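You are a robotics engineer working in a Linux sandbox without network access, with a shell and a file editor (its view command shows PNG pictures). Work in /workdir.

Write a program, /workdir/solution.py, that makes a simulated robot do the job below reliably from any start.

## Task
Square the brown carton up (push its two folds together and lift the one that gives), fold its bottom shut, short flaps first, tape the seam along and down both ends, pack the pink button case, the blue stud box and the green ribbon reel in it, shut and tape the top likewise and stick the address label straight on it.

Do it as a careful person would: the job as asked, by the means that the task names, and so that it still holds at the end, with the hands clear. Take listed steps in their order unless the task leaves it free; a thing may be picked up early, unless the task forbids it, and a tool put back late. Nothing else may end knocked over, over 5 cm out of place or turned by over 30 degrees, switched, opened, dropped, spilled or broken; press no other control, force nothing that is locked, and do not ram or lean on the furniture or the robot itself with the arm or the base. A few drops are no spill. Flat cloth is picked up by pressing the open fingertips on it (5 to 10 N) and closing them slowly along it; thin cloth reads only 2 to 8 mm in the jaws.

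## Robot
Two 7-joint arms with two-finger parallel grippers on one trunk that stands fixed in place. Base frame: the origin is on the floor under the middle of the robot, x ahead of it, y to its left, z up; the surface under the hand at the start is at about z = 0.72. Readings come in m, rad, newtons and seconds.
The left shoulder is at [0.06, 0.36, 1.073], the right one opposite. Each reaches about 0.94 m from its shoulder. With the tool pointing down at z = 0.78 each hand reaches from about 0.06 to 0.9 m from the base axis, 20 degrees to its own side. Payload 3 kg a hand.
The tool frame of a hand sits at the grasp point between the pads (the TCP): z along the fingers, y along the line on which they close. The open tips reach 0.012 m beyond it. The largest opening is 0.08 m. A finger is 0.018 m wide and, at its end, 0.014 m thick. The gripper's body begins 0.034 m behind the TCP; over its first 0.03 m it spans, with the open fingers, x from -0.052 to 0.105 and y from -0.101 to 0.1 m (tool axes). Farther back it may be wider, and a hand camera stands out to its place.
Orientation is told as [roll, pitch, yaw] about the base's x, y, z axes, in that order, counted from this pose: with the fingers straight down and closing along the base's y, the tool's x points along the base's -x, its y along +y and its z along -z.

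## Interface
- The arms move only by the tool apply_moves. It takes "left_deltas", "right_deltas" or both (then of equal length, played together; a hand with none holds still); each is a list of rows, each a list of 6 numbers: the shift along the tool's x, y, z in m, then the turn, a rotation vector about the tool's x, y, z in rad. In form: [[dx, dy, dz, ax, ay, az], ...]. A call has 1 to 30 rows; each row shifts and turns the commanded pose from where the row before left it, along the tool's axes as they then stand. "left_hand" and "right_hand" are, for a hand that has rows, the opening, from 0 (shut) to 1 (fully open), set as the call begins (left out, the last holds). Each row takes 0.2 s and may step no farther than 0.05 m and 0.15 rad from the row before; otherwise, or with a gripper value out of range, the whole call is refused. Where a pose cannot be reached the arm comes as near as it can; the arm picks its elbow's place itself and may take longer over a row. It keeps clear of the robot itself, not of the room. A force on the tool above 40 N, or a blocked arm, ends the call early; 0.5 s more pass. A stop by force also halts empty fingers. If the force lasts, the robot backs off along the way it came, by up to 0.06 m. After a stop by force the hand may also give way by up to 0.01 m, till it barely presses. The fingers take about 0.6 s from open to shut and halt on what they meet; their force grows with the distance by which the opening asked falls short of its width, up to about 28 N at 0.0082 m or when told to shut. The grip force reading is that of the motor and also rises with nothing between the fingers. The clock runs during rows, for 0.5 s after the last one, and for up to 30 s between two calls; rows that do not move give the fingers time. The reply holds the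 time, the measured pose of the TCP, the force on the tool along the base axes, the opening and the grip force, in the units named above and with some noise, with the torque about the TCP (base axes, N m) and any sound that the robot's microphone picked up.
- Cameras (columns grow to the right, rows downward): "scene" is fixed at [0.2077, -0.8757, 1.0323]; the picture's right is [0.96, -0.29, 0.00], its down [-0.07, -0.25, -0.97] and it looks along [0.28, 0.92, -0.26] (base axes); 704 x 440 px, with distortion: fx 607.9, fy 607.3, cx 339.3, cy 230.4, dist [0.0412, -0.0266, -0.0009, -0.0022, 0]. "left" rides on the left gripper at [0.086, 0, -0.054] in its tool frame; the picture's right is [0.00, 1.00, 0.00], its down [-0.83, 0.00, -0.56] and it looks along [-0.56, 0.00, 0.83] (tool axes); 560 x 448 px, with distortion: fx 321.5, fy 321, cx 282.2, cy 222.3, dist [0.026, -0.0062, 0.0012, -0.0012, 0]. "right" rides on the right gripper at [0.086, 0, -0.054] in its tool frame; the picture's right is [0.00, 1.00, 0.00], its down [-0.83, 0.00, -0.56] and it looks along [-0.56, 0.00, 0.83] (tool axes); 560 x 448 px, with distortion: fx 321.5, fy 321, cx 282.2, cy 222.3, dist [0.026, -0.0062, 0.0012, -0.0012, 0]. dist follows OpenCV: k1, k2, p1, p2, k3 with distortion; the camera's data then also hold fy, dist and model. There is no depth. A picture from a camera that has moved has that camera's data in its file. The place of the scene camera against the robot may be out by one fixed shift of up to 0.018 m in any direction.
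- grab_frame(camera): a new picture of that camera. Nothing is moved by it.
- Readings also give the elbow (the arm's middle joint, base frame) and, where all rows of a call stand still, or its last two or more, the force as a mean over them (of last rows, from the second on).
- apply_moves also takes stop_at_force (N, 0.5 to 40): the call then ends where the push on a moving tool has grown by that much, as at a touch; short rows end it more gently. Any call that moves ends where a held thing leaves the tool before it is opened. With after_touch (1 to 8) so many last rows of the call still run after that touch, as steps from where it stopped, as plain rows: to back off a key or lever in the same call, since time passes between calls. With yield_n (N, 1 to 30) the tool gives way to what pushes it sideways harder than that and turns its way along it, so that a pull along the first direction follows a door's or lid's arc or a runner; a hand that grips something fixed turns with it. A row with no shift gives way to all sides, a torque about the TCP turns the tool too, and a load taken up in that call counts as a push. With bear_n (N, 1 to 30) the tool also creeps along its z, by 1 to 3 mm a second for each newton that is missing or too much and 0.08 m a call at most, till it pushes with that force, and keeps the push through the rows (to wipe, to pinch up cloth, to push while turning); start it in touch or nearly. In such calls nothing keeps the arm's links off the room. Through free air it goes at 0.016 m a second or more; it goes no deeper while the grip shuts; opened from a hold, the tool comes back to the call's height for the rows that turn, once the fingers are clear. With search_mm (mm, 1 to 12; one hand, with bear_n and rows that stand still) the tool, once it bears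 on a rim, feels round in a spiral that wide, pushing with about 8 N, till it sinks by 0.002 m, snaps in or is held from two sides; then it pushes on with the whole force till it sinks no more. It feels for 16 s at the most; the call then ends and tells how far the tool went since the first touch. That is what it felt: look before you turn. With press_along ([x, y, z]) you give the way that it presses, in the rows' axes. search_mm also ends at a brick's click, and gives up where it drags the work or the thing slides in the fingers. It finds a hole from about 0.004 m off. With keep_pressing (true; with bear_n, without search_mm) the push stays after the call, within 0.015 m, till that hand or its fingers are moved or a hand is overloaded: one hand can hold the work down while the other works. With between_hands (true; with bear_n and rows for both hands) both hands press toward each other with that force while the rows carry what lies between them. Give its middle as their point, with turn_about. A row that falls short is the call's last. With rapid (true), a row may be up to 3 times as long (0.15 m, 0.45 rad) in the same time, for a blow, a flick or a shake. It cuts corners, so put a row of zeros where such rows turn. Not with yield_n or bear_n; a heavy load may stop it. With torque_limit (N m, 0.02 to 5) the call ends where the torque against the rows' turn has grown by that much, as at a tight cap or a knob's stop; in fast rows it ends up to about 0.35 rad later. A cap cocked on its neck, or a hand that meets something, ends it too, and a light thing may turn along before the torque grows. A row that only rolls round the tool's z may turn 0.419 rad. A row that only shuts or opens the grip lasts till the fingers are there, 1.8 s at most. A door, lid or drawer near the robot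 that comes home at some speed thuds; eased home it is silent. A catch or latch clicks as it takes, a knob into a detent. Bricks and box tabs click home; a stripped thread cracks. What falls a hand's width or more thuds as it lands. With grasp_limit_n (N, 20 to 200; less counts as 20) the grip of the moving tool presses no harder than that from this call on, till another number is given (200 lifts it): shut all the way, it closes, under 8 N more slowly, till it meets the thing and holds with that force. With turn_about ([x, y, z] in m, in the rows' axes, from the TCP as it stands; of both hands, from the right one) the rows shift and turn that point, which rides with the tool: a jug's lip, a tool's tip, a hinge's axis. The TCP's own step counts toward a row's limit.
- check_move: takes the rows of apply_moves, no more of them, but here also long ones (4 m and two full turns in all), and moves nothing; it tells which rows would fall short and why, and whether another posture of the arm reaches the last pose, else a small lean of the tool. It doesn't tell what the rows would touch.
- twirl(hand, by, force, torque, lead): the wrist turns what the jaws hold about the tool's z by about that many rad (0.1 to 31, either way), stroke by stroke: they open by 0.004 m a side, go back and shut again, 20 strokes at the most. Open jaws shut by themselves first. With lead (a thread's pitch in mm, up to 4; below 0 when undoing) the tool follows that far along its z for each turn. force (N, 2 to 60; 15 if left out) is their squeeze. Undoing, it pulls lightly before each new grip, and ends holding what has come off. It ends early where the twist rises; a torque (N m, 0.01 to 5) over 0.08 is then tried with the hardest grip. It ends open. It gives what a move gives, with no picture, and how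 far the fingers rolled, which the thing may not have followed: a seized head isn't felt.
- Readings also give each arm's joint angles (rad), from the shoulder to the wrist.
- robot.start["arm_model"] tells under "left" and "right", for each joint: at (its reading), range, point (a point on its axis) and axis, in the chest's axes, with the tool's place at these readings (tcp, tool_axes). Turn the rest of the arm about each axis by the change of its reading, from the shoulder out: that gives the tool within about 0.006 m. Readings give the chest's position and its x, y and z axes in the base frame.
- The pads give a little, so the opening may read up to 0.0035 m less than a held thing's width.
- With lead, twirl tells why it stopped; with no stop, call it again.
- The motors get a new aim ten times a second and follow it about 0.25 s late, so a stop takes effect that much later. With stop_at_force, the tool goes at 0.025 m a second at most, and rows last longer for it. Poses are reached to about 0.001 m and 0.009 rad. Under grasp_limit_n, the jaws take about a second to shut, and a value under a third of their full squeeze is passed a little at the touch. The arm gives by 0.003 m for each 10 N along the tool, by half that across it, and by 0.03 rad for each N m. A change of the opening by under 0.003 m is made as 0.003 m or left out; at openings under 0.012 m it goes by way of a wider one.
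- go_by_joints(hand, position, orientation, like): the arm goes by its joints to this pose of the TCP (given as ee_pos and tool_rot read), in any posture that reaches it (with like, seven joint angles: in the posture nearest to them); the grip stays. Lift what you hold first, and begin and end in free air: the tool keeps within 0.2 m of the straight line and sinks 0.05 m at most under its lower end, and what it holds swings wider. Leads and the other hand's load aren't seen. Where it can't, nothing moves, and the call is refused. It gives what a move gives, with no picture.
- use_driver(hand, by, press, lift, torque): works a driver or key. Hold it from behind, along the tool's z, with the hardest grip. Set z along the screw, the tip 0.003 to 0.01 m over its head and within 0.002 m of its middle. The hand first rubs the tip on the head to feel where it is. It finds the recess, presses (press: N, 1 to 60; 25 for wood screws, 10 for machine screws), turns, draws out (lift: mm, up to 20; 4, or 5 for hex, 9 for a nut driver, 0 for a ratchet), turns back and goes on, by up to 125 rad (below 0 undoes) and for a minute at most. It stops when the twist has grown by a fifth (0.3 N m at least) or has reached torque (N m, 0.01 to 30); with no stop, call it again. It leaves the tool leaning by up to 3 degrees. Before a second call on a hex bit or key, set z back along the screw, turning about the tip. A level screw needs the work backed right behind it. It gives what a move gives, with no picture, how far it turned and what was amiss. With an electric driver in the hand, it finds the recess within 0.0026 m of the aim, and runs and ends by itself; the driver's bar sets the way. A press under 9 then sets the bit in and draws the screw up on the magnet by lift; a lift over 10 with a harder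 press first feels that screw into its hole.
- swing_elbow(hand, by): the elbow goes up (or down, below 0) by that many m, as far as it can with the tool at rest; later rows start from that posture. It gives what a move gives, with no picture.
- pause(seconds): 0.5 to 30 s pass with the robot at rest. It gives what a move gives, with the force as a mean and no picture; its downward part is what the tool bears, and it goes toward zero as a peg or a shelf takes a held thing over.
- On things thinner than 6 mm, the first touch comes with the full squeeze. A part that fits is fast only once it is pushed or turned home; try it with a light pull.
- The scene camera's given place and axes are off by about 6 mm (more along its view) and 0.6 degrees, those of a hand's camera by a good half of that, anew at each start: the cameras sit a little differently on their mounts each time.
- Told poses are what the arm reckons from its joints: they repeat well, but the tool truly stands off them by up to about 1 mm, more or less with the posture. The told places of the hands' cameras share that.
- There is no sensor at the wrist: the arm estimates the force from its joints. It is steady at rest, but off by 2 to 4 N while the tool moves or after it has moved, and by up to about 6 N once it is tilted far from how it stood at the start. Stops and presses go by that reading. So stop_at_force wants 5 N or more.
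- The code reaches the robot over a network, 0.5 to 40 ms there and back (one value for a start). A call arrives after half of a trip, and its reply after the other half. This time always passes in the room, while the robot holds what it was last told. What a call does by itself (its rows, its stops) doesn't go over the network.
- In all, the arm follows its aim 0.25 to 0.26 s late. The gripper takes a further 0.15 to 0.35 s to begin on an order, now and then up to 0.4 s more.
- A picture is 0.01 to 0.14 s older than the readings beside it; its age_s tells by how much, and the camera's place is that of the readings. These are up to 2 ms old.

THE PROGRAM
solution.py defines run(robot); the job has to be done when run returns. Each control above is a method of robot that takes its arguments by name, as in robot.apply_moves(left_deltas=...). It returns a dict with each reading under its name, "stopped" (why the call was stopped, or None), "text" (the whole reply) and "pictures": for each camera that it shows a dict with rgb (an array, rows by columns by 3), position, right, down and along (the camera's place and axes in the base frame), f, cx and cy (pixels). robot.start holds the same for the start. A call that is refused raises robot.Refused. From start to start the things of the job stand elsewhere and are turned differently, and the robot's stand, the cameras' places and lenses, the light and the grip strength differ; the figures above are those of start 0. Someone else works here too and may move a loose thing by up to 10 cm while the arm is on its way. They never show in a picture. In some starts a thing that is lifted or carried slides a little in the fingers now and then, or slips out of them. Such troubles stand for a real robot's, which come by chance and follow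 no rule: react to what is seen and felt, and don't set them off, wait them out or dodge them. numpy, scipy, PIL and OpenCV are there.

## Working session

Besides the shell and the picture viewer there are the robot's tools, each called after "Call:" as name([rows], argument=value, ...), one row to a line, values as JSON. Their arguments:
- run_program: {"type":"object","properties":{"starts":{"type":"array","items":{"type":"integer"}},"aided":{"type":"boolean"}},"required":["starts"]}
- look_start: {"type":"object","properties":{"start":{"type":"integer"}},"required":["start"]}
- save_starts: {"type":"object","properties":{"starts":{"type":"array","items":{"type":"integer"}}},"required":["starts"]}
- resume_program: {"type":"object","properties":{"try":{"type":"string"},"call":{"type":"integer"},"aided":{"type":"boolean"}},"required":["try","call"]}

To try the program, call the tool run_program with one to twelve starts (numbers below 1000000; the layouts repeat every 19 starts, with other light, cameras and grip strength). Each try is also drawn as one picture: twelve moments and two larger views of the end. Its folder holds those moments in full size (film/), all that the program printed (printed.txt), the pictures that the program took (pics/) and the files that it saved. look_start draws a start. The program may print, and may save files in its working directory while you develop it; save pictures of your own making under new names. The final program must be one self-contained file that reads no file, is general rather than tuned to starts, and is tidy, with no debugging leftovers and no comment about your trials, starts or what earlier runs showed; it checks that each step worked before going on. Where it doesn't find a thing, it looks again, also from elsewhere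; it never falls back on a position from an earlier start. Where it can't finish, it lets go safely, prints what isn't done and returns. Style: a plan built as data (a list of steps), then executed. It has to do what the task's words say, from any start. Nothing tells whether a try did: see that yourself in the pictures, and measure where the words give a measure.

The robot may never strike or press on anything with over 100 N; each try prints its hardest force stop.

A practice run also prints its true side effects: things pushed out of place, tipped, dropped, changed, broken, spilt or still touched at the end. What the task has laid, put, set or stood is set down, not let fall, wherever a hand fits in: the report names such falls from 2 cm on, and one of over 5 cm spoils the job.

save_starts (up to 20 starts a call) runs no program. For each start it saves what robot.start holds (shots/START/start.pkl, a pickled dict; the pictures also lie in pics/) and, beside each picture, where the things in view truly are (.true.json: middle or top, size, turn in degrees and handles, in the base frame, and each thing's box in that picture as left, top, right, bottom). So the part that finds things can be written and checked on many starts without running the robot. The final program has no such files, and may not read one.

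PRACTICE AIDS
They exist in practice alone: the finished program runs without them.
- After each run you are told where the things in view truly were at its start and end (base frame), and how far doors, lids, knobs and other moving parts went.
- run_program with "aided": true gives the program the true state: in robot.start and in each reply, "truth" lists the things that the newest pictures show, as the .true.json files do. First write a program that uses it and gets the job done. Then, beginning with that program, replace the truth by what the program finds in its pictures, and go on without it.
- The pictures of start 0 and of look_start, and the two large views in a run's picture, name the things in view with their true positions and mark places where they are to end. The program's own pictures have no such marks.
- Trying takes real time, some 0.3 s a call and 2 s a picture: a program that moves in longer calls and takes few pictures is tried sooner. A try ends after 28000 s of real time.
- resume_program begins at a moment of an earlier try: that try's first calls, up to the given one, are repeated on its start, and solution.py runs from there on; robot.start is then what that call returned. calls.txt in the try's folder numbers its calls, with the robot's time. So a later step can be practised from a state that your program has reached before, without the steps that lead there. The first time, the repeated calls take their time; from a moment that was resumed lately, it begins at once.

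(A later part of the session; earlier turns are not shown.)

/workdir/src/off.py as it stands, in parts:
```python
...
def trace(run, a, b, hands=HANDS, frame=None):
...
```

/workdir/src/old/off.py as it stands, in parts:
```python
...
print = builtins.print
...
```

```bash
cd /workdir/src; cat x_aided.py y_log.py mk.sh lg.sh off.py
```

```text
# ======================= aided eyes
def t_frame(t, z, a=0): return place(*t['centre'][:2], z, t['yaw'] + a)
def nearest_turn(frame, guess, period):
    k = round(((yaw_of(guess) - yaw_of(frame) + 180) % 360 - 180) / period); return frame @ turn(Z, k * period)
def t_walls(T):
    pts = {}
    for w in ('front', 'back', 'left', 'right'):
        t = T.get('brown carton' if w == 'front' else 'brown carton %s wall' % w)
        if t: pts[w] = vec(*t['centre'])
    return pts
def t_standing(T, guess):
    pts = []
    for w, p in t_walls(T).items(): pts.append((w, p[:2]))
    for n, t in T.items():
        if n.startswith('brown') and n.endswith('flap'): pts.append((n.split()[2], vec(*t['pivot'][:2])))
    if len({w for w, _ in pts}) < 2: return None
    best = None
    for s in (1, -1):
        loc = np.array([dict(front=(0.0717, 0), back=(-0.0717, 0), left=(0, s * 0.1067), right=(0, -s * 0.1067))[w] for w, _ in pts]); P = np.array([p for _, p in pts])
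        a, b = (loc - loc.mean(0)) @ (1, 1j), (P - P.mean(0)) @ (1, 1j); r = (b * a.conj()).sum(); r /= abs(r)
        c = P.mean(0) @ (1, 1j) - r * (loc.mean(0) @ (1, 1j)); e = np.abs(b - r * a).max()
        if best is None or e < best[0]: best = (e, place(c.real, c.imag, TABLE, math.degrees(np.angle(r))))
    frame = nearest_turn(best[1], guess.frame, 180); ang = flap_angles(guess)
    for n, t in T.items():
        if n.startswith('brown') and n.endswith(('top' if guess.rim == UPRIGHT else 'bottom') + ' flap'):
            p = carry(np.linalg.inv(frame), t['pivot']); ang[round(math.degrees(math.atan2(p[1], p[0])) / 90) * 90 % 360] = t['now']
    return Standing(frame, guess.rim, vec(ang[90], ang[270]), vec(ang[0], ang[180]))
def t_state(name, T, guess):
    if name == 'carton': return t_standing(T, guess)
    key = {'tape gun': 'red tape gun', 'label': 'address label'}.get(name, 'brown carton' if 'carton' in name else name)
    if key not in T: return None
    t = T[key]
    if name == 'tape gun': return t_frame(t, 0.749) @ shift(0.1415, -0.0505)
    if name == 'label': return t_frame(t, 0.795, 90)
    if name in GOODS: return nearest_turn(t_frame(t, TABLE + GOODS[name][2]), np.eye(4) if guess is None else guess, 1 if name == REEL else 180)
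    f = t_frame(t, TABLE, 90)
    if name == 'flat carton': return f
    f = nearest_turn(f, guess, 180)
    if name == 'squared carton':
        back = T.get('brown carton back wall')
        if back is None or back['centre'][2] < TABLE + 0.12: return None
        return f
    return f @ shift(-0.0346) if t['tilt'] % 180 < 10 or t['tilt'] > 170 else None
class Eyes:
    def __init__(self, rig): self.rig = rig
    def survey(self):
        rig = self.rig
        views = {"left": [((0.47, 0.08, TABLE), 0.46, 12, 0), ((0.52, 0.0, TABLE), 0.42, 25, -85), ((0.72, -0.15, 0.8), 0.45, 50, -35)],
                 "right": [((0.47, -0.42, TABLE), 0.46, 12, 0), ((0.52, -0.2, TABLE), 0.42, 25, 85), ((0.72, -0.25, 0.8), 0.45, 50, 15)]}
        rig.obstacles['unknown'] = [Box(shift(0.7, 0, 0.6), vec(0.5, 1.2, 0.25)), Box(shift(0.94, -0.5, 0.8), vec(0.2, 0.7, 0.2))]; T = {}
        for hand in views:
            for target, distance, tilt, heading in views[hand]:
                rig.perform(look_motions(target, distance, [{hand: (tilt, heading)}])); T.update(rig.picture(hand)['truth'])
        del rig.obstacles['unknown']; L = T['leaflet']['centre']; Dev.L = L
        rig.obstacles['table'] = [Box(shift(L[0] - 0.2, L[1] - 0.6, 0.62), vec(0.29, 1.01, 0.1))]
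        rig.obstacles['leaflet'] = [Box(shift(L[0], L[1], 0.853) @ turn(Y, 36) @ shift(0.02), vec(0.022, 0.21, 0.165))]
        rig.obstacles['clutter'] = [Box(shift(L[0] + x, L[1] + y, 0.72), vec(0.022, 0.022, 0.11)) for x, y in ((-0.161, -0.408), (-0.241, -0.45), (-0.161, -0.493))]
        return {n: t_state(n, T, None) for n in ('flat carton', 'tape gun', 'label', *GOODS)}
    def find(self, name, pictures, guess):
        T = {}
        for p in pictures: T.update(p['truth'])
        s = t_state(name, T, guess); Dev.looks.append(('find', name, [p['n'] for p in pictures], guess, s))
        if s is not None:
            d = np.linalg.inv(frame_of(guess)) @ frame_of(s)
            print('   see', Dev.n, name, 'off', fm(d[:2, 3] * 1000, 0), '%.1f' % yaw_of(d), (fm(s.short, 0) + ' / ' + fm(s.long, 0)) if name == 'carton' else '', [t['now'] for n, t in T.items() if n.endswith('wall')] if 'carton' in name else '')
        return s
    def confirms(self, name, pictures, guess):
        T = {}
        for p in pictures: T.update(p['truth'])
        s = t_state(name, T, guess); Dev.looks.append(('confirm', name, [p['n'] for p in pictures], guess, s))
        if s is None: print('   confirm: unseen', name); return True
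        if apart(s, guess) > 0.006: print('   MOVED', Dev.n, name, fm(difference(frame_of(guess), frame_of(s)))); return False
        return True
    def gun_grip(self, pictures, guess):
        t = pictures[0]['truth']['red tape gun']; g = np.linalg.inv(t_frame(t, t['centre'][2]) @ shift(0.1415, -0.0505)) @ self.rig.measured('right')
        print('   grip', Dev.n, fm(difference(guess, g), 4), t['tilt']); Dev.looks.append(('grip', 'tape gun', [p['n'] for p in pictures], guess, g))
        return guess


# ======================= development harness
import pickle, glob, re, time, builtins, traceback, io
np.set_printoptions(precision=4, suppress=True, linewidth=160)
_LOG = open("log.txt", "w")
def print(*a):
    _LOG.write(" ".join(str(x) for x in a) + "\n"); _LOG.flush()
def fm(v, k=3): return ' '.join('%.*f' % (k, x) for x in np.ravel(v))
class Dev:
    n = 0; loud = False; reps = {}; looks = []; truths = {}; last = {}; L = None; spent = {}
_call, _move, _prepare, _travel, _picture = Rig.call, Rig.move, Rig.prepare, Rig.travel, Rig.picture
def call(self, control, **a):
    t0 = time.time()
    try: rep = _call(self, control, **a); Dev.spent[control] = Dev.spent.get(control, 0) + time.time() - t0
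    except Trouble as e: print('   REFUSED', Dev.n, str(e)[18:70], a.get('hand'), a.get('like') and fm(a['like'], 2)); raise
    Dev.n += 1
    Dev.reps[Dev.n] = {k: v for k, v in self.reading.items() if k not in ('pictures', 'arm_model', 'text', 'truth')} | dict(control=control, aim=dict(self.aim))
    if control == 'grab_frame':
        T = {t['name']: t for t in rep.get('truth', []) or []}; Dev.truths[Dev.n] = T
        for p in rep['pictures'].values(): p['truth'] = T; p['n'] = Dev.n
        for n, t in T.items():
            if 'centre' in t and 'now' not in t:
                o = Dev.last.get(n)
                if o and np.abs(vec(*t['centre']) - o['centre']).max() > 0.004 and ('carton' not in n) and n != 'rubber pad' and not any(len(l) for l in self.load.values()): print('   (%d %s %s %s -> %s %s t%s)' % (Dev.n, n, fm(o['centre']), o['yaw'], fm(t['centre']), t['yaw'], t['tilt']))
                Dev.last[n] = t
    extra = [l for l in rep['text'].split('\n') if l and 'so far' not in l and not re.match(r'(t|left_|right_|chest|left joints|right joints|truth)[^:]*: [-\[\d]', l) and not l.startswith(('stopped', 'taken', 'heard'))]
    if rep.get('stopped') and 'stop_at_force' not in a: print('   STOP', Dev.n, rep['stopped'][:200])
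    if control != 'grab_frame' and extra: print('   TEXT', Dev.n, [l[:150] for l in extra])
    heard = [s for s in str(rep.get('heard', '')).replace(' ', '').split(',') if s and s != 'rip']
    if heard: print('   heard', Dev.n, heard)
    return rep
def move(self, paths, **k):
    r = _move(self, paths, **k)
    for h in paths:
        e = (self.measured(h) - self.aim[h])[:3, 3] * 1000
        if Dev.loud or np.linalg.norm(e) > 9 or np.linalg.norm(self.force(h)) > 25:
            print(f"   [{Dev.n}] {h[0]} p={fm(self.measured(h)[:3,3])} e={fm(e,1)} F={fm(self.force(h),1)} g={self.gap(h)}" + (f" q={fm(self.joints(h),2)}" if joint_margin(self.joints(h)) < 0.1 else ''))
    return r
_choose = Rig.choose
def choose(self, *a, **k):
    r = _choose(self, *a, **k); Dev.room = r[0]; return r
def prepare(self, *a, **k):
    try: return _prepare(self, *a, **k)
    finally:
        if Dev.room < 0.012 or Dev.loud: print('   room', Dev.n, '%.0f' % (1000 * Dev.room))
def travel(self, hand, route):
    _travel(self, hand, route); d = np.abs(self.joints(hand) - route[-1]).max()
    if d > 0.2: print('   travel', Dev.n, hand, len(route), 'off %.2f' % d)
Rig.call, Rig.move, Rig.prepare, Rig.travel, Rig.choose = call, move, prepare, travel, choose
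class _P(pickle.Pickler):
    def persistent_id(self, o):
        if isinstance(o, tuple) and hasattr(o, '_fields'): return (type(o).__name__, tuple(o))
        if isinstance(o, Rig): return ('rig', ())
class _U(pickle.Unpickler):
    def persistent_load(self, i): return Dev.rig if i[0] == 'rig' else globals()[i[0]](*i[1])
def dumps(o): f = io.BytesIO(); _P(f).dump(o); return f.getvalue()
def loads(b): return _U(io.BytesIO(b)).load()
def snapshot(job, index):
    return dumps(dict(index=index, job={k: v for k, v in vars(job).items() if k not in ('rig', 'eyes')}, eyes={k: v for k, v in vars(job.eyes).items() if k != 'rig'},
                      rig={k: getattr(job.rig, k) for k in ('aim', 'load', 'obstacles')}))
def run(robot):
    job = Job(robot); Dev.rig = job.rig; states = {}; first = 0; t0 = time.time()
    if RESUME:
        here = robot.start['t']
        for f in sorted(glob.glob('/workdir/runs/%s*/states.pkl' % RESUME)):
            old = pickle.load(open(f, 'rb'))
            for n, (t, b) in old.items():
                if abs(t - here) < 0.3 and np.abs(loads(b)['rig']['aim']['left'][:3, 3] - robot.start['left_ee_pos']).max() < 0.02:
                    s = loads(b); first = s['index']; Dev.n = n; vars(job).update(s['job']); vars(job.eyes).update(s['eyes']); vars(job.rig).update(s['rig']); states = {k: v for k, v in old.items() if k < n}
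        print('resumed', Dev.n, first)
    def logged(index, step):
        def action(job, *a):
            print('== %d @%d t=%.0f (%.0fs) %s' % (index, Dev.n, job.rig.reading['t'], time.time() - t0, step.title))
            if Dev.step != index: states[Dev.n] = (job.rig.reading['t'], snapshot(job, index)); pickle.dump(states, open('states.pkl', 'wb'))
            Dev.step = index; Dev.loud = index in LOUD
            if index >= STOP: raise SystemExit
            r = step.action(job, *a)
            if index == 0: print('   places', ' | '.join('%s %.0f' % (fm(f[:2, 3]), yaw_of(f)) for f in job.places))
            if SCENE: job.rig.picture('scene')
            return r
        return step._replace(action=action)
    Dev.step = None
    try: execute(job, [logged(i, s) for i, s in enumerate(PLAN)][first:])
    except SystemExit: pass
    except Exception: print(traceback.format_exc())
    finally:
        print('== end @%d t=%.0f (%.0fs) cpu %.0f' % (Dev.n, job.rig.reading['t'], time.time() - t0, time.process_time()), {k: round(v) for k, v in Dev.spent.items()})
        open('data.pkl', 'wb').write(dumps(dict(reps=Dev.reps, looks=Dev.looks, truths=Dev.truths)))
# mk.sh aided|real [RESUME='082' LOUD=(3,) STOP=9 SCENE=1]
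cd /workdir/src; mode=$1; shift
{ cat [a-w]_*.py; [ $mode = aided ] && cat x_aided.py; echo; echo "RESUME=None; LOUD=(); STOP=99; SCENE=0"; for a in "$@"; do echo "$a"; done; cat y_log.py; } > ../solution.py; python3 -m py_compile ../solution.py
# lg.sh [run no] [start]: logs of the last (or given) run
cd /workdir/runs; n=${1:-$(ls | tail -1 | cut -c1-3)}
for d in ${n}_start${2:-*}; do echo "--- $d"; cut -c1-${W:-200} $d/log.txt; done
"""offline helpers: exec(open('/workdir/src/off.py').read())"""
import os, sys, builtins, pickle, glob, time
os.makedirs('/tmp/off', exist_ok=True); os.chdir('/tmp/off')
for f in sorted(glob.glob('/workdir/src/[a-w]_*.py')): exec(compile(open(f).read(), f, 'exec'))
np.set_printoptions(precision=4, suppress=True, linewidth=160)
def fm(v, k=3): return ' '.join('%.*f' % (k, x) for x in np.ravel(v))
class Fake:
    class Refused(Exception): pass
    def __init__(s, start): s.start = start
def rig_at(run, n):
    d = glob.glob('/workdir/runs/%s*' % run)[0]
    return Rig(Fake(pickle.load(open(d + '/reps.pkl', 'rb'))[n]))
TRUTH = pickle.load(open('/workdir/src/truth19.pkl', 'rb'))
def truth_room(rig, L):
    rig.obstacles['table'] = [Box(shift(L[0] - 0.2, L[1] - 0.6, 0.62), vec(0.29, 1.01, 0.1))]
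    rig.obstacles['leaflet'] = [Box(shift(L[0], L[1], 0.853) @ turn(Y, 36) @ shift(0.02), vec(0.022, 0.21, 0.165))]
    rig.obstacles['clutter'] = [Box(shift(L[0] + x, L[1] + y, 0.72), vec(0.022, 0.022, 0.11)) for x, y in ((-0.161, -0.408), (-0.241, -0.45), (-0.161, -0.493))]
def true_frames(T):
    F = lambda n, z, a=0: place(*T[n]['centre'][:2], z, T[n]['yaw'] + a)
    out = {n: F(n, 0.72 + h[2]) for n, h in GOODS.items() if n in T}
    if 'red tape gun' in T: out['gun'] = F('red tape gun', 0.749) @ shift(0.1415, -0.0505)
    if 'address label' in T: out['label'] = F('address label', 0.795, 90)
    if 'brown carton' in T: out['flat'] = F('brown carton', 0.72, 90)
    return out
def fake_rig(st):
    rig = rig_at('078', 520); T = TRUTH[st]
    for h in HANDS: rig.reading[h + '_joint angles'] = list(REST); rig.aim[h] = tool_pose(h, REST); rig.reading[h + '_finger_gap'] = 0.08
    rig.L = T['leaflet']['centre']; truth_room(rig, rig.L); rig.F = true_frames(T)
    rig.obstacles['gun'] = gun_boxes(rig.F['gun']); rig.obstacles['feeder'] = feeder_boxes(rig.F['label'])
    return rig
def explain(rig, motion, keep=()):
    if motion is None: return 'unreachable'
    room, goals = rig.rate(motion, keep); work = motion.work; paths = paths_of(motion.legs)
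    if goals is None: return 'unreachable'
    steps = subdivide({h: p[0] for h, p in paths.items()}, paths, 0.03, 0.14); out = []; B = {}
    for h in paths:
        on = subdivide({h: paths[h][-1]}, {h: motion.onward.get(h, paths[h][-1:])}, 0.03, 0.14)[h]
        q = follow(h, goals.get(h, rig.joints(h)), steps[h] + on)[0]; b = rig.balls(h, q, rig.widest(h, motion)); n = len(b); B[h] = b[:len(steps[h]) + 1]
        for name, boxes in rig.obstacles.items():
            hi = WRIST_BALLS if name in work else ARM_BALLS + len(HAND_BALLS) if (name == 'table' and work) else b.shape[1]
            g = box_gap(b[:, BASE_BALLS:hi, None], boxes); k = np.unravel_index(g.argmin(), g.shape); out.append((g.min(), '%s:%s b%d @%d%%' % (h[0], name, k[1] + BASE_BALLS, 100 * k[0] / n)))
        g = own_gap(b); out.append((g.min(), '%s:own @%d%%' % (h[0], 100 * g.argmin() / n)))
        mg = joint_margin(q).min(); sw = np.abs(np.diff(q, axis=0)).max(); extra = locals().get('extra', '') + (' [%s m%.2f s%.1f]' % (h[0], mg, sw) if mg < 0.1 or sw > 0.5 else '')
    if len(paths) == 2: g = ball_gap(B['left'], B['right']) - ARMS_APART; out.append((g.min(), 'arms @%d%%' % (100 * g.argmin() / len(g))))
    return '; '.join('%d %s' % (1000 * g, t) for g, t in sorted(out)[:2]) + extra
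def ev(rig, boxes, motions, gun=False, **k):
    rig.obstacles['carton'] = boxes; g = rig.obstacles['gun']
    if gun: rig.load['right'] = held(GUN_BALLS, GUN_GRIP); del rig.obstacles['gun']; rig.reading['right_finger_gap'] = 0.022
    r, q, m = rig.choose(motions, **k); rig.last = (m, explain(rig, m) if getattr(rig, 'loud', 0) else '')
    rig.load['right'] = NOTHING; rig.obstacles['gun'] = g; rig.reading['right_finger_gap'] = 0.08
    return r
def sv(rig, c, f, *a, **k): return ev(rig, standing_boxes(c), f(c, *a), **k)
def grid(title, xs, ys, fs):
    print(title, '  cols y =', fm(ys, 2))
    for x in xs: print('  x=%.2f ' % x + ' | '.join(' '.join(('%3d' % max(-99, 1000 * r) if r > -0.9 else '  .') for r in (f(x, y) for y in ys)) for f in fs), flush=True)
class _U(pickle.Unpickler):
    def persistent_load(self, i): return None if i[0] == 'rig' else globals()[i[0]](*i[1])
import io
def loads(b): return _U(io.BytesIO(b)).load()
def data(run): return loads(open(glob.glob('/workdir/runs/%s/data.pkl' % run)[0], 'rb').read())
def job_at(run, n):
    s = loads(pickle.load(open(glob.glob('/workdir/runs/%s/states.pkl' % run)[0], 'rb'))[n][1])
    job = Job.__new__(Job); job.rig = Rig(Fake(data(run)['reps'][n])); vars(job).update(s['job']); vars(job.rig).update(s['rig']); return job
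def trace(run, a, b, hands=HANDS, frame=None):
    D = data(run)['reps']
    for n in range(a, b + 1):
        r = D[n]
        if r['control'] == 'grab_frame': continue
        for h in hands:
            aim = D[n + 1]['aim'][h] if n + 1 in D else r['aim'][h]; p = vec(*r[h + '_ee_pos'])
            print(n, r['control'][:5], 't=%.1f' % r['t'], h[0], 'p', fm(p, 4), 'e', fm((p - aim[:3, 3]) * 1000, 1), 'F', fm(r[h + '_wrist_force'], 1), 'g', r[h + '_finger_gap'], 'q', fm(r[h + '_joint angles'], 2) if joint_margin(vec(*r[h + '_joint angles'])) < 0.15 else '')
```

```bash
cd /workdir; bash src/lg.sh 083; ls src/old; ls runs | head -40 | tr '\n' ' '
```

```text
--- 083_start1
== 0 @0 t=0 (0s) look the table over
   places 0.398 -0.054 3 | 0.418 -0.139 -19 | 0.458 -0.139 0
== 1 @25 t=28 (51s) move the goods out of the way
   STOP 30 stopped in row 5 (left hand): the force on the tool passed its limit at 40 N (the readings are from after the stop); the commanded pose is now the measured one
Could not move the goods out of the way: stopped in row 5 (left hand): the force on the tool passed its limit at 40 N (the readings are from after the stop); the commanded pose is now the measured one
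== end @30 t=40 (68s) cpu 5 {'go_by_joints': 39, 'apply_moves': 15, 'grab_frame': 10}
--- 083_start12
== 0 @0 t=0 (0s) look the table over
   places 0.468 -0.140 3 | 0.480 -0.272 -32 | 0.520 -0.272 0
== 1 @26 t=30 (73s) move the goods out of the way
== 2 @37 t=70 (115s) slide the flat carton to where there is room
   (42 pink button case 0.421 0.045 0.735 63.0 -> 0.405 0.060 0.735 123.0 t0)
   see 43 flat carton off 0 0 -0.0  [2.0, 178.0]
   see 60 flat carton off 2 -2 0.0  [2.0, 178.0]
== 3 @60 t=103 (155s) square the carton up
   heard 71 ['thud', 'thud', 'thud']
   (78 pink button case 0.405 0.060 0.735 123.0 -> 0.808 -0.075 0.015 158.0 t0)
   (78 blue stud box 0.571 0.022 0.736 23.0 -> 0.573 0.132 0.736 -23.0 t0)
Could not square the carton up: the squared carton is not to be seen
== end @89 t=155 (226s) cpu 24 {'go_by_joints': 90, 'apply_moves': 84, 'grab_frame': 22, 'pause': 6}
--- 083_start16
== 0 @0 t=0 (0s) look the table over
   places 0.375 -0.070 3 | 0.400 -0.155 -16 | 0.440 -0.155 0
== 1 @25 t=29 (55s) move the goods out of the way
== 2 @25 t=29 (56s) slide the flat carton to where there is room
   see 32 flat carton off 0 0 -0.0  [2.0, 178.0]
   see 49 flat carton off 2 -2 1.0  [2.0, 178.0]
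== 3 @49 t=66 (112s) square the carton up
   room 53 10
   STOP 57 stopped in row 9 (left hand): the force on the tool passed its limit at 40 N (the readings are from after the stop); the commanded pose is now the measured one
Could not square the carton up: stopped in row 9 (left hand): the force on the tool passed its limit at 40 N (the readings are from after the stop); the commanded pose is now the measured one
== end @57 t=77 (125s) cpu 5 {'go_by_joints': 69, 'apply_moves': 32, 'grab_frame': 17}
--- 083_start4
== 0 @0 t=0 (0s) look the table over
   places 0.398 -0.047 3 | 0.418 -0.157 -19 | 0.458 -0.157 0
== 1 @25 t=28 (58s) move the goods out of the way
   room 28 8
== 2 @33 t=48 (85s) slide the flat carton to where there is room
   (39 green ribbon reel 0.657 0.010 0.734 -70.0 -> 0.643 0.024 0.734 -70.0 t0)
   see 40 flat carton off -0 0 -0.0  [178.0, 2.0, 2.0]
   see 59 flat carton off 2 -0 0.0  [2.0, 178.0]
== 3 @59 t=88 (137s) square the carton up
   room 63 11
   REFUSED 76 go_by_joints: it found no way there; nothing moved right -0.62 -1.05 -0.13 1.11 -0.26 0.57 -0.55
   (83 blue stud box 0.482 0.138 0.736 89.0 -> 0.481 0.176 0.736 91.0 t0)
Could not square the carton up: the squared carton is not to be seen
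== end @94 t=159 (223s) cpu 9 {'go_by_joints': 103, 'apply_moves': 84, 'grab_frame': 22, 'pause': 2}
c_rig_v1.py
dev_log_v1.py
off.py
t1.py
x0.py
x1.py
x10.py
x11.py
x12.py
x13.py
x14.py
x15.py
x16.py
x17.py
x2.py
x3.py
x4.py
x5.py
x6.py
x7.py
x8.py
x9.py
002_start6 003_start6 004_start8 005_start8 006_start8 007_start8 008_start8 009_start8 010_start8 011_start8 012_start8 013_start8 014_start8 015_start8 016_start8 017_start8 018_start8 019_start8 020_start8 021_start8 022_start8 023_start8 024_start8 025_start8 026_start8 027_start8 028_start27 029_start27 030_start14 031_start6 032_start8 033_start14 033_start16 033_start3 034_start8 035_start8 036_start8 037_start8 038_start8 039_start8 
```

```bash
cd /workdir; cat runs/017_start8/printed.txt | cut -c1-200 | head -70; ls runs/017_start8; ls runs/083_start1/pics
```

```text
calls.txt
cmds.pkl
film
film.png
log.txt
pics
printed.txt
solution.py
000_left.json
000_left.png
000_right.json
000_right.png
000_scene.json
000_scene.png
006_left.json
006_left.png
010_left.json
010_left.png
014_left.json
014_left.png
020_right.json
020_right.png
025_right.json
025_right.png
029_right.json
029_right.png
034_left.json
034_left.png
```

```bash
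cd /workdir; cat runs/017_start8/log.txt | cut -c1-220 | head -70; grep -n "def run" -A70 runs/017_start8/solution.py | cut -c1-220 | head -120; cat runs/083_start1/calls.txt | head -40 | cut -c1-150
```

```text
  [43] t=50.0 J left p=[0.5004 0.2502 1.0002] q=[0.225, -0.185, 0.019, 2.477, 0.003, 0.85, 0.246] None
  [44] r p=0.365 -0.137 0.883 e=-0.3 1.2 1.2 0.3d F=-0.6 -0.3 0.8 g=0.048 q=0.13 -0.14 0.54 2.79 0.15 0.47 2.06
  [45] r p=0.365 -0.138 0.877 e=-0.1 1.1 2.9 0.2d F=-0.9 -1.8 4.0 g=0.048 q=0.12 -0.12 0.54 2.80 0.13 0.45 2.07
* 47 79 bb=0 bt=0 bw=101 fb=0 ft=0 lb=0 lt=0 lw=79 rb=-0 rw=79 [0.362, -0.052, 0.722] -88.0 0 []
  [48] r p=0.363 -0.086 0.877 e=0.0 1.8 2.6 0.2d F=-1.4 1.4 8.0 g=0.048 q=-0.65 -0.13 1.43 2.69 0.28 0.48 2.07
* 50 100 bb=0 bt=0 bw=80 fb=0 ft=0 lb=0 lt=0 lw=100 rb=-0 rw=100 [0.362, -0.052, 0.722] -88.0 0 []
  [51] r p=0.362 -0.041 0.860 e=-0.0 1.1 1.9 0.1d F=1.6 0.3 3.7 g=0.048
* 53 120 bb=0 bt=0 bw=60 fb=0 ft=0 lb=-0 lt=-0 lw=120 rb=-0 [0.362, -0.053, 0.722] -88.0 0 []
  STOP 54 stopped in row 9 (right hand): the force on the tool passed its limit at 52 N (the reading
  [54] r p=0.361 -0.040 0.838 e=0.0 0.0 0.0 0.0d F=-0.1 1.0 3.0 g=0.048
* 56 144 bb=0 bt=0 bw=45 fb=0 ft=0 lb=-0 lt=-0 lw=135 rb=-0 rt=-0 rw=135 [0.363, -0.081, 0.722] -87.0 0 []
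  [57] r p=0.366 -0.152 0.958 e=0.7 -0.2 -1.4 0.2d F=1.0 -0.1 -0.4 g=0.048
* 59 rel bb=0 bt=0 bw=94 fb=0 ft=0 lb=-0 lt=-0 lw=86 rb=-0 rw=86 [0.364, -0.1, 0.722] -87.0 0 []
107:def run(robot):
108-    b = Bot(robot, (16, 42))
109-    c = V(0.362, -0.052, 0.72); Rc = rot(Z, 2.2)
110-    W = lambda a, u, z: c + Rc @ V(a, u, z)
111-    R = Rc @ rpy(0, 0, -90)
112-    def arc(a, dz=0, sh=0):
113-        t = math.radians(a); return tip(W(0, -0.06 - 0.14 * math.cos(t) + sh, 0.007 + 0.14 * math.sin(t) + dz), R)
114-    b.joints('left', V(0.5, 0.25, 1.0), rpy(0, 0, 0), like=[0.3, 0, 0, 2.3, 0, 0.8, 0.3])
115-    b.path(right=[arc(79, 0.06), arc(79, 0.005)], hold=1)
116-    b.path(right=[arc(79, -0.002)], step=0.003, hold=1); b.show(79, 'right', 'scene')
117-    b.path(right=[arc(a, -0.002) for a in (85, 90, 95, 100)], step=0.005, hold=1); b.show(100, 'right', 'scene')
118-    b.path(right=[arc(a, -0.002) for a in (110, 120)], step=0.005, hold=1); b.show(120, 'right', 'scene')
119-    b.path(right=[arc(130, 0, -0.02), arc(144, 0, -0.04)], step=0.005, hold=1); b.show(144, 'right', 'scene')
120-    b.path(right=[arc(a, 0, -0.04) for a in (135, 120, 105)] + [arc(90, 0.02, -0.04), arc(90, 0.08, -0.04)], step=0.008, hold=1); b.show('rel', 'right', 'scene')
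1 1.7 s go_by_joints
2 3.4 s go_by_joints
3 4.8 s go_by_joints
4 6.0 s apply_moves
5 6.0 s grab_frame
6 7.7 s go_by_joints
7 9.4 s go_by_joints
8 10.5 s apply_moves
9 10.5 s grab_frame
10 12.5 s go_by_joints
11 13.6 s apply_moves
12 13.6 s grab_frame
13 14.9 s go_by_joints
14 16.9 s go_by_joints
15 18.9 s go_by_joints
16 20.0 s apply_moves
17 20.1 s grab_frame
18 21.7 s go_by_joints
19 23.1 s go_by_joints
20 24.2 s apply_moves
21 24.3 s grab_frame
22 25.8 s go_by_joints
23 27.2 s go_by_joints
24 28.4 s apply_moves
25 28.4 s grab_frame
26 34.4 s go_by_joints
27 36.1 s go_by_joints
28 38.6 s apply_moves
29 38.6 s grab_frame
30 40.3 s apply_moves
```

```bash
cd /workdir; for r in 013 014 015 016; do echo "== $r"; cut -c1-190 runs/${r}_start8/log.txt | head -50; done; grep -n "def run" -A70 runs/016_start8/solution.py | cut -c1-220
```

```text
== 013
  [1] l p=0.358 0.084 0.750 e=0.1 -0.3 -0.3 0.1d F=2.0 -2.3 -2.4 g=0.048
  [1] r p=0.373 -0.309 0.749 e=-0.2 0.3 0.3 0.1d F=1.4 -1.4 -0.3 g=0.048
  [2] l p=0.358 0.085 0.735 e=0.1 0.1 0.3 0.0d F=1.5 -2.7 -0.1 g=0.048
  [2] r p=0.373 -0.309 0.737 e=-0.1 0.2 0.6 0.1d F=0.7 -0.8 1.3 g=0.048
  [3] l p=0.359 0.073 0.733 e=-0.2 6.9 0.8 0.6d F=0.8 17.1 5.8 g=0.048
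  [3] r p=0.372 -0.298 0.737 e=-0.8 -7.4 1.2 0.7d F=2.6 -18.0 0.1 g=0.048
  [4] l p=0.358 0.077 0.734 e=-0.8 2.9 -1.1 0.3d F=0.6 5.1 -1.9 g=0.048
  [4] r p=0.372 -0.281 0.803 e=-0.4 -1.7 1.2 0.1d F=2.4 -8.5 0.3 g=0.048 q=0.32 0.09 -0.04 2.84 1.23 0.36 0.61
* 5 30 bb=0 bt=0 bw=158 fb=0 ft=0 lb=0 lt=0 lw=22 [0.362, -0.038, 0.728] -88.0 3 []
  [6] l p=0.358 0.076 0.735 e=-0.0 0.7 -1.4 0.3d F=1.7 2.0 -2.4 g=0.048
  [6] r p=0.371 -0.266 0.823 e=-0.4 0.1 0.9 0.0d F=1.6 -3.8 1.1 g=0.048 q=0.34 0.01 -0.03 2.87 1.13 0.37 0.76
* 7 40 bb=0 bt=0 bw=139 fb=0 ft=0 lb=0 lt=0 lw=41 [0.363, -0.041, 0.725] -88.0 1 []
  [8] l p=0.358 0.079 0.735 e=-0.0 0.9 -1.5 0.2d F=0.4 0.6 -1.3 g=0.048
  [8] r p=0.370 -0.239 0.847 e=-0.6 -0.5 0.8 0.1d F=0.3 -5.6 0.1 g=0.048 q=0.37 -0.09 0.01 2.90 1.02 0.39 0.95
* 9 55 bb=0 bt=0 bw=126 fb=0 ft=0 lb=0 lt=0 lw=54 [0.363, -0.039, 0.725] -88.0 1 []
  [10] l p=0.358 0.079 0.736 e=-0.0 0.7 -1.3 0.2d F=0.3 -0.4 -1.1 g=0.048
  [10] r p=0.369 -0.206 0.864 e=-0.4 0.1 1.0 0.1d F=1.2 -2.2 0.8 g=0.048 q=0.40 -0.13 0.07 2.89 0.97 0.40 1.09
* 11 70 bb=0 bt=0 bw=109 fb=0 lb=0 lt=0 lw=71 rb=-0 rt=-0 rw=71 [0.363, -0.04, 0.725] -88.0 2 []
  [12] r p=0.368 -0.189 0.870 e=-1.0 -0.7 1.4 0.0d F=2.7 -5.7 0.5 g=0.048 q=0.42 -0.14 0.10 2.88 0.96 0.40 1.16
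* 14 80 bb=0 bt=0 bw=102 fb=0 lb=0 lt=0 lw=78 rb=-0 rt=-0 rw=78 [0.363, -0.043, 0.722] -88.0 0 []
== 014
  [15] l p=0.359 0.081 0.737 e=0.6 2.9 0.1 1.1d F=-1.1 7.0 1.6 g=0.048
  [15] r p=0.368 -0.176 0.873 e=-0.2 -1.3 2.6 0.2d F=1.0 -7.0 3.7 g=0.048 q=0.43 -0.14 0.12 2.87 0.96 0.39 1.19
* 17 92 bb=0 bt=0 bw=92 fb=0 lb=0 rb=-0 rt=-0 rw=88 None None None []
  [18] r p=0.367 -0.245 0.892 e=-0.8 0.6 1.1 0.1d F=2.2 -0.3 -0.6 g=0.048 q=0.29 -0.29 0.03 2.95 0.76 0.51 1.17
* 20 rel bb=0 bt=0 bw=147 fb=0 lb=0 rb=-0 [0.363, -0.042, 0.722] -88.0 0 []
  [21] r p=0.367 -0.205 0.869 e=-0.7 -0.0 1.1 0.2d F=0.6 -3.1 -1.4 g=0.048 q=0.40 -0.16 0.07 2.90 0.95 0.41 1.12
  [22] l p=0.358 0.078 0.736 e=-0.1 0.5 -1.1 0.3d F=1.6 -1.5 0.2 g=0.048
  [22] r p=0.367 -0.163 0.869 e=-0.8 0.1 1.6 0.1d F=1.8 -0.1 0.7 g=0.048 q=0.46 -0.11 0.14 2.85 1.00 0.37 1.19
* 24 103 bb=0 bt=0 bw=147 fb=0 ft=0 lb=0 lt=0 lw=33 rb=-0 [0.363, -0.042, 0.722] -88.0 0 []
  [25] r p=0.367 -0.233 0.889 e=-0.6 0.3 2.0 0.1d F=2.1 -0.7 0.0 g=0.048 q=0.31 -0.27 0.04 2.94 0.80 0.49 1.17
* 27 rel bb=0 bt=0 bw=147 fb=0 lb=0 rb=-0 [0.363, -0.042, 0.722] -88.0 0 []
  [28] r p=0.366 -0.194 0.866 e=-1.3 -0.1 2.2 0.1d F=3.0 -1.4 -0.1 g=0.048 q=0.42 -0.13 0.09 2.88 0.98 0.39 1.12
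  [29] l p=0.358 0.078 0.736 e=-0.1 0.5 -1.1 0.3d F=1.3 -2.0 -1.8 g=0.048
  [29] r p=0.366 -0.153 0.862 e=-0.9 1.0 1.6 0.1d F=0.6 -0.7 0.8 g=0.048
* 31 112 bb=0 bt=0 bw=147 fb=0 ft=0 lb=0 lt=0 lw=33 rb=-0 [0.363, -0.042, 0.722] -88.0 0 []
  [32] r p=0.366 -0.223 0.882 e=-1.4 0.9 1.5 0.1d F=1.9 0.1 0.9 g=0.048 q=0.39 -0.24 0.01 2.94 0.83 0.45 1.17
* 34 rel bb=0 bt=0 bw=147 fb=0 lb=0 rb=-0 [0.363, -0.042, 0.722] -88.0 0 []
  [35] r p=0.366 -0.184 0.859 e=-1.0 0.2 1.6 0.1d F=1.5 -0.5 -0.4 g=0.048 q=0.49 -0.09 0.06 2.87 1.03 0.36 1.11
  [36] l p=0.358 0.078 0.736 e=-0.1 0.5 -1.1 0.3d F=-0.2 -3.2 -2.4 g=0.048
  [36] r p=0.365 -0.146 0.854 e=-1.7 0.8 2.0 0.1d F=-0.4 -1.2 0.9 g=0.048
* 38 120 bb=0 bt=0 bw=147 fb=0 ft=0 lb=0 lt=0 lw=33 rb=-0 [0.363, -0.042, 0.722] -88.0 0 []
  [39] r p=0.365 -0.216 0.874 e=-1.8 0.6 2.3 0.1d F=1.7 -0.1 -0.2 g=0.048 q=0.41 -0.20 0.02 2.92 0.89 0.43 1.14
* 41 rel bb=0 bt=0 bw=147 fb=0 lb=0 rb=-0 [0.363, -0.042, 0.722] -88.0 0 []
  [42] r p=0.366 -0.176 0.851 e=-1.4 0.5 1.7 0.1d F=0.3 -1.2 -0.7 g=0.048 q=0.51 -0.05 0.07 2.85 1.09 0.34 1.07
== 015
  [18] l p=0.359 0.082 0.737 e=0.6 4.6 -0.2 1.6d F=-1.2 13.4 -1.2 g=0.048
  [18] r p=0.369 -0.170 0.873 e=0.7 -1.6 5.7 0.2d F=1.5 -10.2 14.7 g=0.048 q=0.44 -0.13 0.13 2.86 0.97 0.39 1.20
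* 20 98 bb=0 bt=0 bw=89 fb=0 ft=0 lb=0 lt=0 lw=91 rb=-0 rt=-0 rw=91 [0.364, -0.055, 0.722] -88.0 0 []
  [21] l p=0.358 0.082 0.736 e=0.1 3.8 -1.1 1.3d F=0.0 12.7 -1.3 g=0.048
  [21] r p=0.369 -0.164 0.872 e=1.1 -1.9 7.6 0.3d F=0.7 -7.0 19.0 g=0.048 q=0.45 -0.12 0.13 2.85 0.99 0.38 1.20
* 23 104 bb=0 bt=0 bw=83 fb=0 ft=0 lb=0 lt=0 lw=97 rb=-0 rt=-0 rw=97 [0.364, -0.064, 0.722] -88.0 0 []
  [24] l p=0.358 0.079 0.736 e=-0.0 1.1 -1.2 0.3d F=0.8 1.9 -3.3 g=0.048
  [24] r p=0.368 -0.153 0.864 e=0.6 1.1 5.1 0.4d F=2.3 1.0 11.0 g=0.048
* 26 112 bb=0 bt=0 bw=66 fb=0 ft=0 lb=0 lt=0 lw=114 rb=-0 rt=-0 rw=114 [0.364, -0.089, 0.724] -88.0 2 []
  [27] l p=0.358 0.079 0.736 e=-0.0 1.1 -1.1 0.5d F=1.4 2.5 -1.2 g=0.048
  [27] r p=0.367 -0.147 0.853 e=0.2 -0.4 2.2 0.3d F=0.9 -3.2 4.0 g=0.048
* 29 120 bb=0 bt=0 bw=53 ft=0 lb=0 lt=0 lw=127 rb=-0 rt=-0 rw=127 [0.364, -0.106, 0.73] -88.0 4 []
  [30] r p=0.367 -0.166 0.867 e=-0.3 0.2 1.8 0.1d F=1.4 -0.4 1.7 g=0.048 q=0.45 -0.10 0.13 2.85 1.01 0.37 1.18
* 32 rel bb=0 bt=0 bw=71 fb=0 ft=0 lb=0 lt=0 lw=109 rb=-0 rt=-0 rw=109 [0.364, -0.094, 0.722] -88.0 0 []
  [33] r p=0.367 -0.196 0.882 e=0.2 0.4 1.5 0.1d F=0.8 0.0 0.8 g=0.048 q=0.39 -0.20 0.10 2.90 0.89 0.43 1.20
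* 35 rel bb=0 bt=0 bw=111 fb=0 ft=0 lb=0 lt=0 lw=69 rb=-0 [0.363, -0.081, 0.722] -88.0 0 []
  [36] r p=0.367 -0.246 0.902 e=-0.4 0.4 1.3 0.1d F=1.4 1.1 0.0 g=0.048 q=0.26 -0.34 0.04 2.96 0.72 0.55 1.20
* 38 rel bb=0 bt=0 bw=112 fb=0 ft=0 lb=0 lt=0 lw=68 rb=-0 rt=-0 rw=68 [0.363, -0.081, 0.722] -88.0 0 []
== 016
  [28] l p=0.358 0.239 0.987 e=-0.8 1.2 0.4 0.3d F=-0.4 -2.2 -0.5 g=0.048 q=-2.20 0.90 2.28 2.96 -0.39 0.77 -0.99
* 30 left off bb=0 bt=0 bw=66 fb=0 ft=0 lb=0 lt=0 lw=114 rb=-0 rt=-0 rw=114 [0.364, -0.089, 0.722] -88.0 0 []
[ 0.3669 -0.1416  0.8505]
  [31] r p=0.367 -0.138 0.851 e=-0.4 0.1 1.8 0.1d F=1.7 -0.5 2.2 g=0.048
* 33 130 bb=0 bt=0 bw=61 fb=0 ft=0 lb=0 lt=0 lw=119 rb=-0 rt=-0 rw=119 [0.364, -0.081, 0.722] -88.0 0 []
  [34] r p=0.367 -0.123 0.818 e=-0.4 0.2 1.5 0.2d F=1.1 -1.2 2.3 g=0.048
* 36 148 bb=0 bt=0 bw=47 fb=0 ft=0 lt=0 lw=133 rb=-0 rt=-0 rw=133 [0.363, -0.08, 0.722] -88.0 0 []
  [37] r p=0.367 -0.182 0.903 e=-0.2 0.6 1.3 0.1d F=1.2 -1.1 -0.6 g=0.048 q=0.38 -0.27 0.13 2.90 0.81 0.49 1.31
* 39 rel bb=0 bt=0 bw=101 fb=0 ft=0 lb=0 lt=0 lw=79 rb=-0 rt=-0 rw=79 [0.362, -0.052, 0.722] -88.0 0 []
  [40] r p=0.367 -0.232 0.963 e=-0.3 0.7 0.8 0.2d F=1.3 0.0 0.7 g=0.048 q=0.25 -0.54 0.04 2.93 0.56 0.74 1.40
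* 42 rel bb=0 bt=0 bw=101 fb=0 lb=0 lt=0 lw=79 rb=-0 rt=-0 rw=79 [0.362, -0.052, 0.722] -88.0 0 []
* 45 later bb=0 bt=0 bw=101 fb=0 lb=0 lt=0 lw=79 rb=-0 rt=-0 rw=79 [0.362, -0.052, 0.722] -88.0 0 []
107:def run(robot):
108-    b = Bot(robot, (15, 26))
109-    pl, Rl = b.cmd['left']; p, R = b.cmd['right']
110-    b.path(left=[(pl + V(0, 0.05, 0.03), Rl), (pl + V(0, 0.14, 0.06), Rl), (pl + V(0, 0.16, 0.25), Rl)], step=0.01); b.show('left off', 'right', 'scene')
111-    t0 = p + R @ V(0.009, 0, 0.012); print(t0)
112-    def arc(a): return t0 + V(0, -0.5 * 0.14 * (math.cos(math.radians(a)) - math.cos(math.radians(114))), 0) + V(0, 0, 0.72 + 0.0035 + 0.0035 + 0.14 * math.sin(math.radians(a)) + 0.007 - t0[2])
113-    b.path(right=[tip(arc(a), R, 0.009) for a in (120, 125, 130)], step=0.004); b.show(130, 'right', 'scene')
114-    b.path(right=[tip(arc(a), R, 0.009) for a in (135, 140, 148)], step=0.004); b.show(148, 'right', 'scene')
115-    b.path(right=[tip(arc(a), R, 0.009) for a in (140, 130, 120, 110, 100)] + [tip(arc(90) + Z * 0.02, R, 0.009)], step=0.006); b.show('rel', 'right', 'scene')
116-    b.go('right', b.cmd['right'][0] + V(0, -0.05, 0.06)); b.show('rel', 'right', 'scene')
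117-    b.note(robot.pause(seconds=20)); b.show('later', 'right', 'scene')
```

```bash
cd /workdir; cat > /tmp/t2.py <<'E'
exec(open('/workdir/src/off.py').read())
trace('083_start4', 64, 76); print(); trace('083_start12', 64, 76); print(); trace('083_start16', 54, 57)
E
python3 /tmp/t2.py | cut -c1-170
```

```text
64 apply t=98.7 l p 0.3937 0.0784 0.7500 e 0.3 -0.0 -0.6 F -0.5 -0.8 3.0 g 0.048 q 
64 apply t=98.7 r p 0.4135 -0.3150 0.7478 e -0.6 0.2 -0.4 F 0.9 0.4 0.1 g 0.048 q 
67 apply t=101.0 l p 0.3948 0.0677 0.7335 e 0.6 4.3 0.9 F -1.4 13.6 5.7 g 0.048 q 
67 apply t=101.0 r p 0.4130 -0.3038 0.7372 e -0.2 -4.6 1.0 F 1.5 -11.2 -0.5 g 0.048 q 
68 apply t=105.3 l p 0.3935 0.0720 0.7334 e -0.5 3.6 -1.2 F -1.4 6.1 1.6 g 0.048 q 
68 apply t=105.3 r p 0.4123 -0.2883 0.8023 e -0.2 -2.8 0.6 F 1.1 -8.3 0.5 g 0.048 q 
69 apply t=111.5 l p 0.3922 0.0981 0.7663 e -0.3 1.5 -1.5 F 0.8 1.7 0.1 g 0.048 q 
69 apply t=111.5 r p 0.4057 -0.1663 0.8693 e -0.5 -1.9 0.1 F 0.0 -4.8 0.2 g 0.048 q 
70 apply t=114.4 l p 0.3880 0.1791 0.9504 e -0.2 0.8 -0.2 F 1.0 -0.6 0.3 g 0.048 q 
70 apply t=114.4 r p 0.4059 -0.1647 0.8691 e -0.3 -0.3 -0.1 F 0.4 -1.4 -1.0 g 0.048 q 
71 apply t=119.3 l p 0.3882 0.1791 0.9505 e 0.0 0.8 -0.1 F -0.4 0.2 0.8 g 0.048 q 
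71 apply t=119.3 r p 0.4007 -0.0671 0.8341 e -0.3 -0.9 0.2 F 1.6 0.5 0.6 g 0.048 q 
72 pause t=121.8 l p 0.3882 0.1790 0.9505 e 0.0 0.7 -0.1 F -0.3 0.1 0.7 g 0.048 q 
72 pause t=121.8 r p 0.4006 -0.0670 0.8341 e -0.4 -0.8 0.2 F 1.4 0.4 0.6 g 0.048 q 
73 apply t=126.3 l p 0.3882 0.1790 0.9505 e 0.0 0.7 -0.1 F -1.4 0.2 1.7 g 0.048 q 
73 apply t=126.3 r p 0.4057 -0.1652 0.9815 e -0.5 -0.8 -0.2 F -0.4 -1.4 -2.2 g 0.048 q 
74 go_by t=128.3 l p 0.3407 0.0567 1.0523 e 0.3 0.5 -0.5 F 0.4 0.8 0.7 g 0.048 q 
74 go_by t=128.3 r p 0.4057 -0.1654 0.9819 e -0.5 -1.0 0.2 F -0.1 -1.1 -1.0 g 0.048 q 
75 go_by t=130.6 l p 0.3404 0.0567 1.0526 e -0.0 0.5 -0.2 F 0.2 -0.5 2.3 g 0.048 q 
75 go_by t=130.6 r p 0.6071 -0.2870 1.0251 e -0.5 -0.3 0.1 F 0.4 -1.6 -0.4 g 0.048 q 
76 go_by t=133.7 l p 0.3406 0.0566 1.0526 e 0.2 0.4 -0.2 F -0.4 -1.0 2.1 g 0.048 q 
76 go_by t=133.7 r p 0.5489 -0.6506 1.5287 e 0.5 -0.0 -0.8 F 2.0 -0.2 -2.5 g 0.048 q 

64 apply t=111.5 l p 0.4633 -0.0169 0.7502 e -0.1 -0.3 -0.4 F -1.9 1.0 0.5 g 0.0479 q 
64 apply t=111.5 r p 0.4839 -0.4104 0.7483 e -0.2 -0.2 0.1 F -0.5 0.1 -0.5 g 0.0476 q 
67 apply t=113.8 l p 0.4651 -0.0278 0.7334 e 0.9 3.8 0.8 F -2.6 11.5 3.6 g 0.0479 q 
67 apply t=113.8 r p 0.4834 -0.3993 0.7374 e 0.2 -5.1 1.2 F -0.9 -9.0 -0.6 g 0.0476 q 
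68 apply t=118.1 l p 0.4636 -0.0229 0.7336 e -0.4 3.7 -1.0 F -0.9 8.7 -0.6 g 0.0479 q 
68 apply t=118.1 r p 0.4829 -0.3850 0.8023 e 0.4 -4.5 0.6 F -0.2 -10.3 0.8 g 0.0476 q 
69 apply t=124.2 l p 0.4626 0.0021 0.7671 e 0.1 0.5 -0.7 F -2.0 3.4 0.1 g 0.0479 q 
69 apply t=124.2 r p 0.4768 -0.2607 0.8703 e 0.6 -1.3 1.1 F 0.1 -3.8 0.1 g 0.0476 q 
70 apply t=127.1 l p 0.4582 0.0838 0.9501 e 0.0 0.5 -0.5 F -3.0 -0.5 -0.4 g 0.0479 q 
70 apply t=127.1 r p 0.4765 -0.2598 0.8691 e 0.3 -0.4 -0.1 F -0.5 -0.9 -1.5 g 0.0476 q 
71 apply t=132.0 l p 0.4581 0.0839 0.9503 e -0.1 0.6 -0.3 F -2.6 0.1 0.2 g 0.0479 q 
71 apply t=132.0 r p 0.4707 -0.1615 0.8337 e -0.3 -0.3 -0.2 F -0.9 0.0 -1.0 g 0.0476 q 
72 pause t=134.5 l p 0.4582 0.0838 0.9502 e 0.0 0.5 -0.4 F -2.4 0.1 0.2 g 0.0479 q 
72 pause t=134.5 r p 0.4708 -0.1614 0.8339 e -0.2 -0.2 0.0 F -0.6 -0.1 -1.0 g 0.0476 q 
73 apply t=139.0 l p 0.4582 0.0838 0.9502 e 0.0 0.5 -0.4 F -2.9 0.1 0.4 g 0.0479 q 
73 apply t=139.0 r p 0.4761 -0.2605 0.9820 e -0.1 -1.1 0.3 F -1.2 0.9 -2.3 g 0.0476 q 
74 go_by t=141.0 l p 0.4104 -0.0388 1.0524 e -0.0 0.0 -0.4 F -2.4 1.4 -0.1 g 0.0479 q 
74 go_by t=141.0 r p 0.4760 -0.2605 0.9820 e -0.2 -1.1 0.3 F -0.6 0.0 -1.3 g 0.0476 q 
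75 go_by t=143.1 l p 0.4104 -0.0388 1.0525 e -0.0 0.0 -0.3 F -2.4 1.9 -0.4 g 0.0479 q 
75 go_by t=143.1 r p 0.4383 -0.2399 1.0178 e -0.3 -0.2 0.2 F 0.9 0.6 -1.4 g 0.0476 q 
76 go_by t=145.1 l p 0.4104 -0.0390 1.0524 e -0.0 -0.2 -0.4 F -1.1 1.3 -0.1 g 0.0479 q 
76 go_by t=145.1 r p 0.4105 -0.2452 1.0525 e 0.1 -0.0 -0.3 F -0.1 0.8 0.0 g 0.0476 q 

54 apply t=75.2 l p 0.3680 0.0532 0.7504 e -0.2 -0.1 -0.2 F -0.5 -0.7 0.6 g 0.0479 q 
54 apply t=75.2 r p 0.3952 -0.3402 0.7481 e -0.5 -0.3 -0.1 F 0.7 -2.2 2.8 g 0.0479 q 
57 apply t=77.4 l p 0.3688 0.0456 0.7335 e 0.6 -7.7 -17.1 F -0.2 -0.2 2.0 g 0.0479 q 
57 apply t=77.4 r p 0.3956 -0.3304 0.7364 e -0.1 9.5 -11.8 F -0.3 -0.2 1.0 g 0.0479 q 
```

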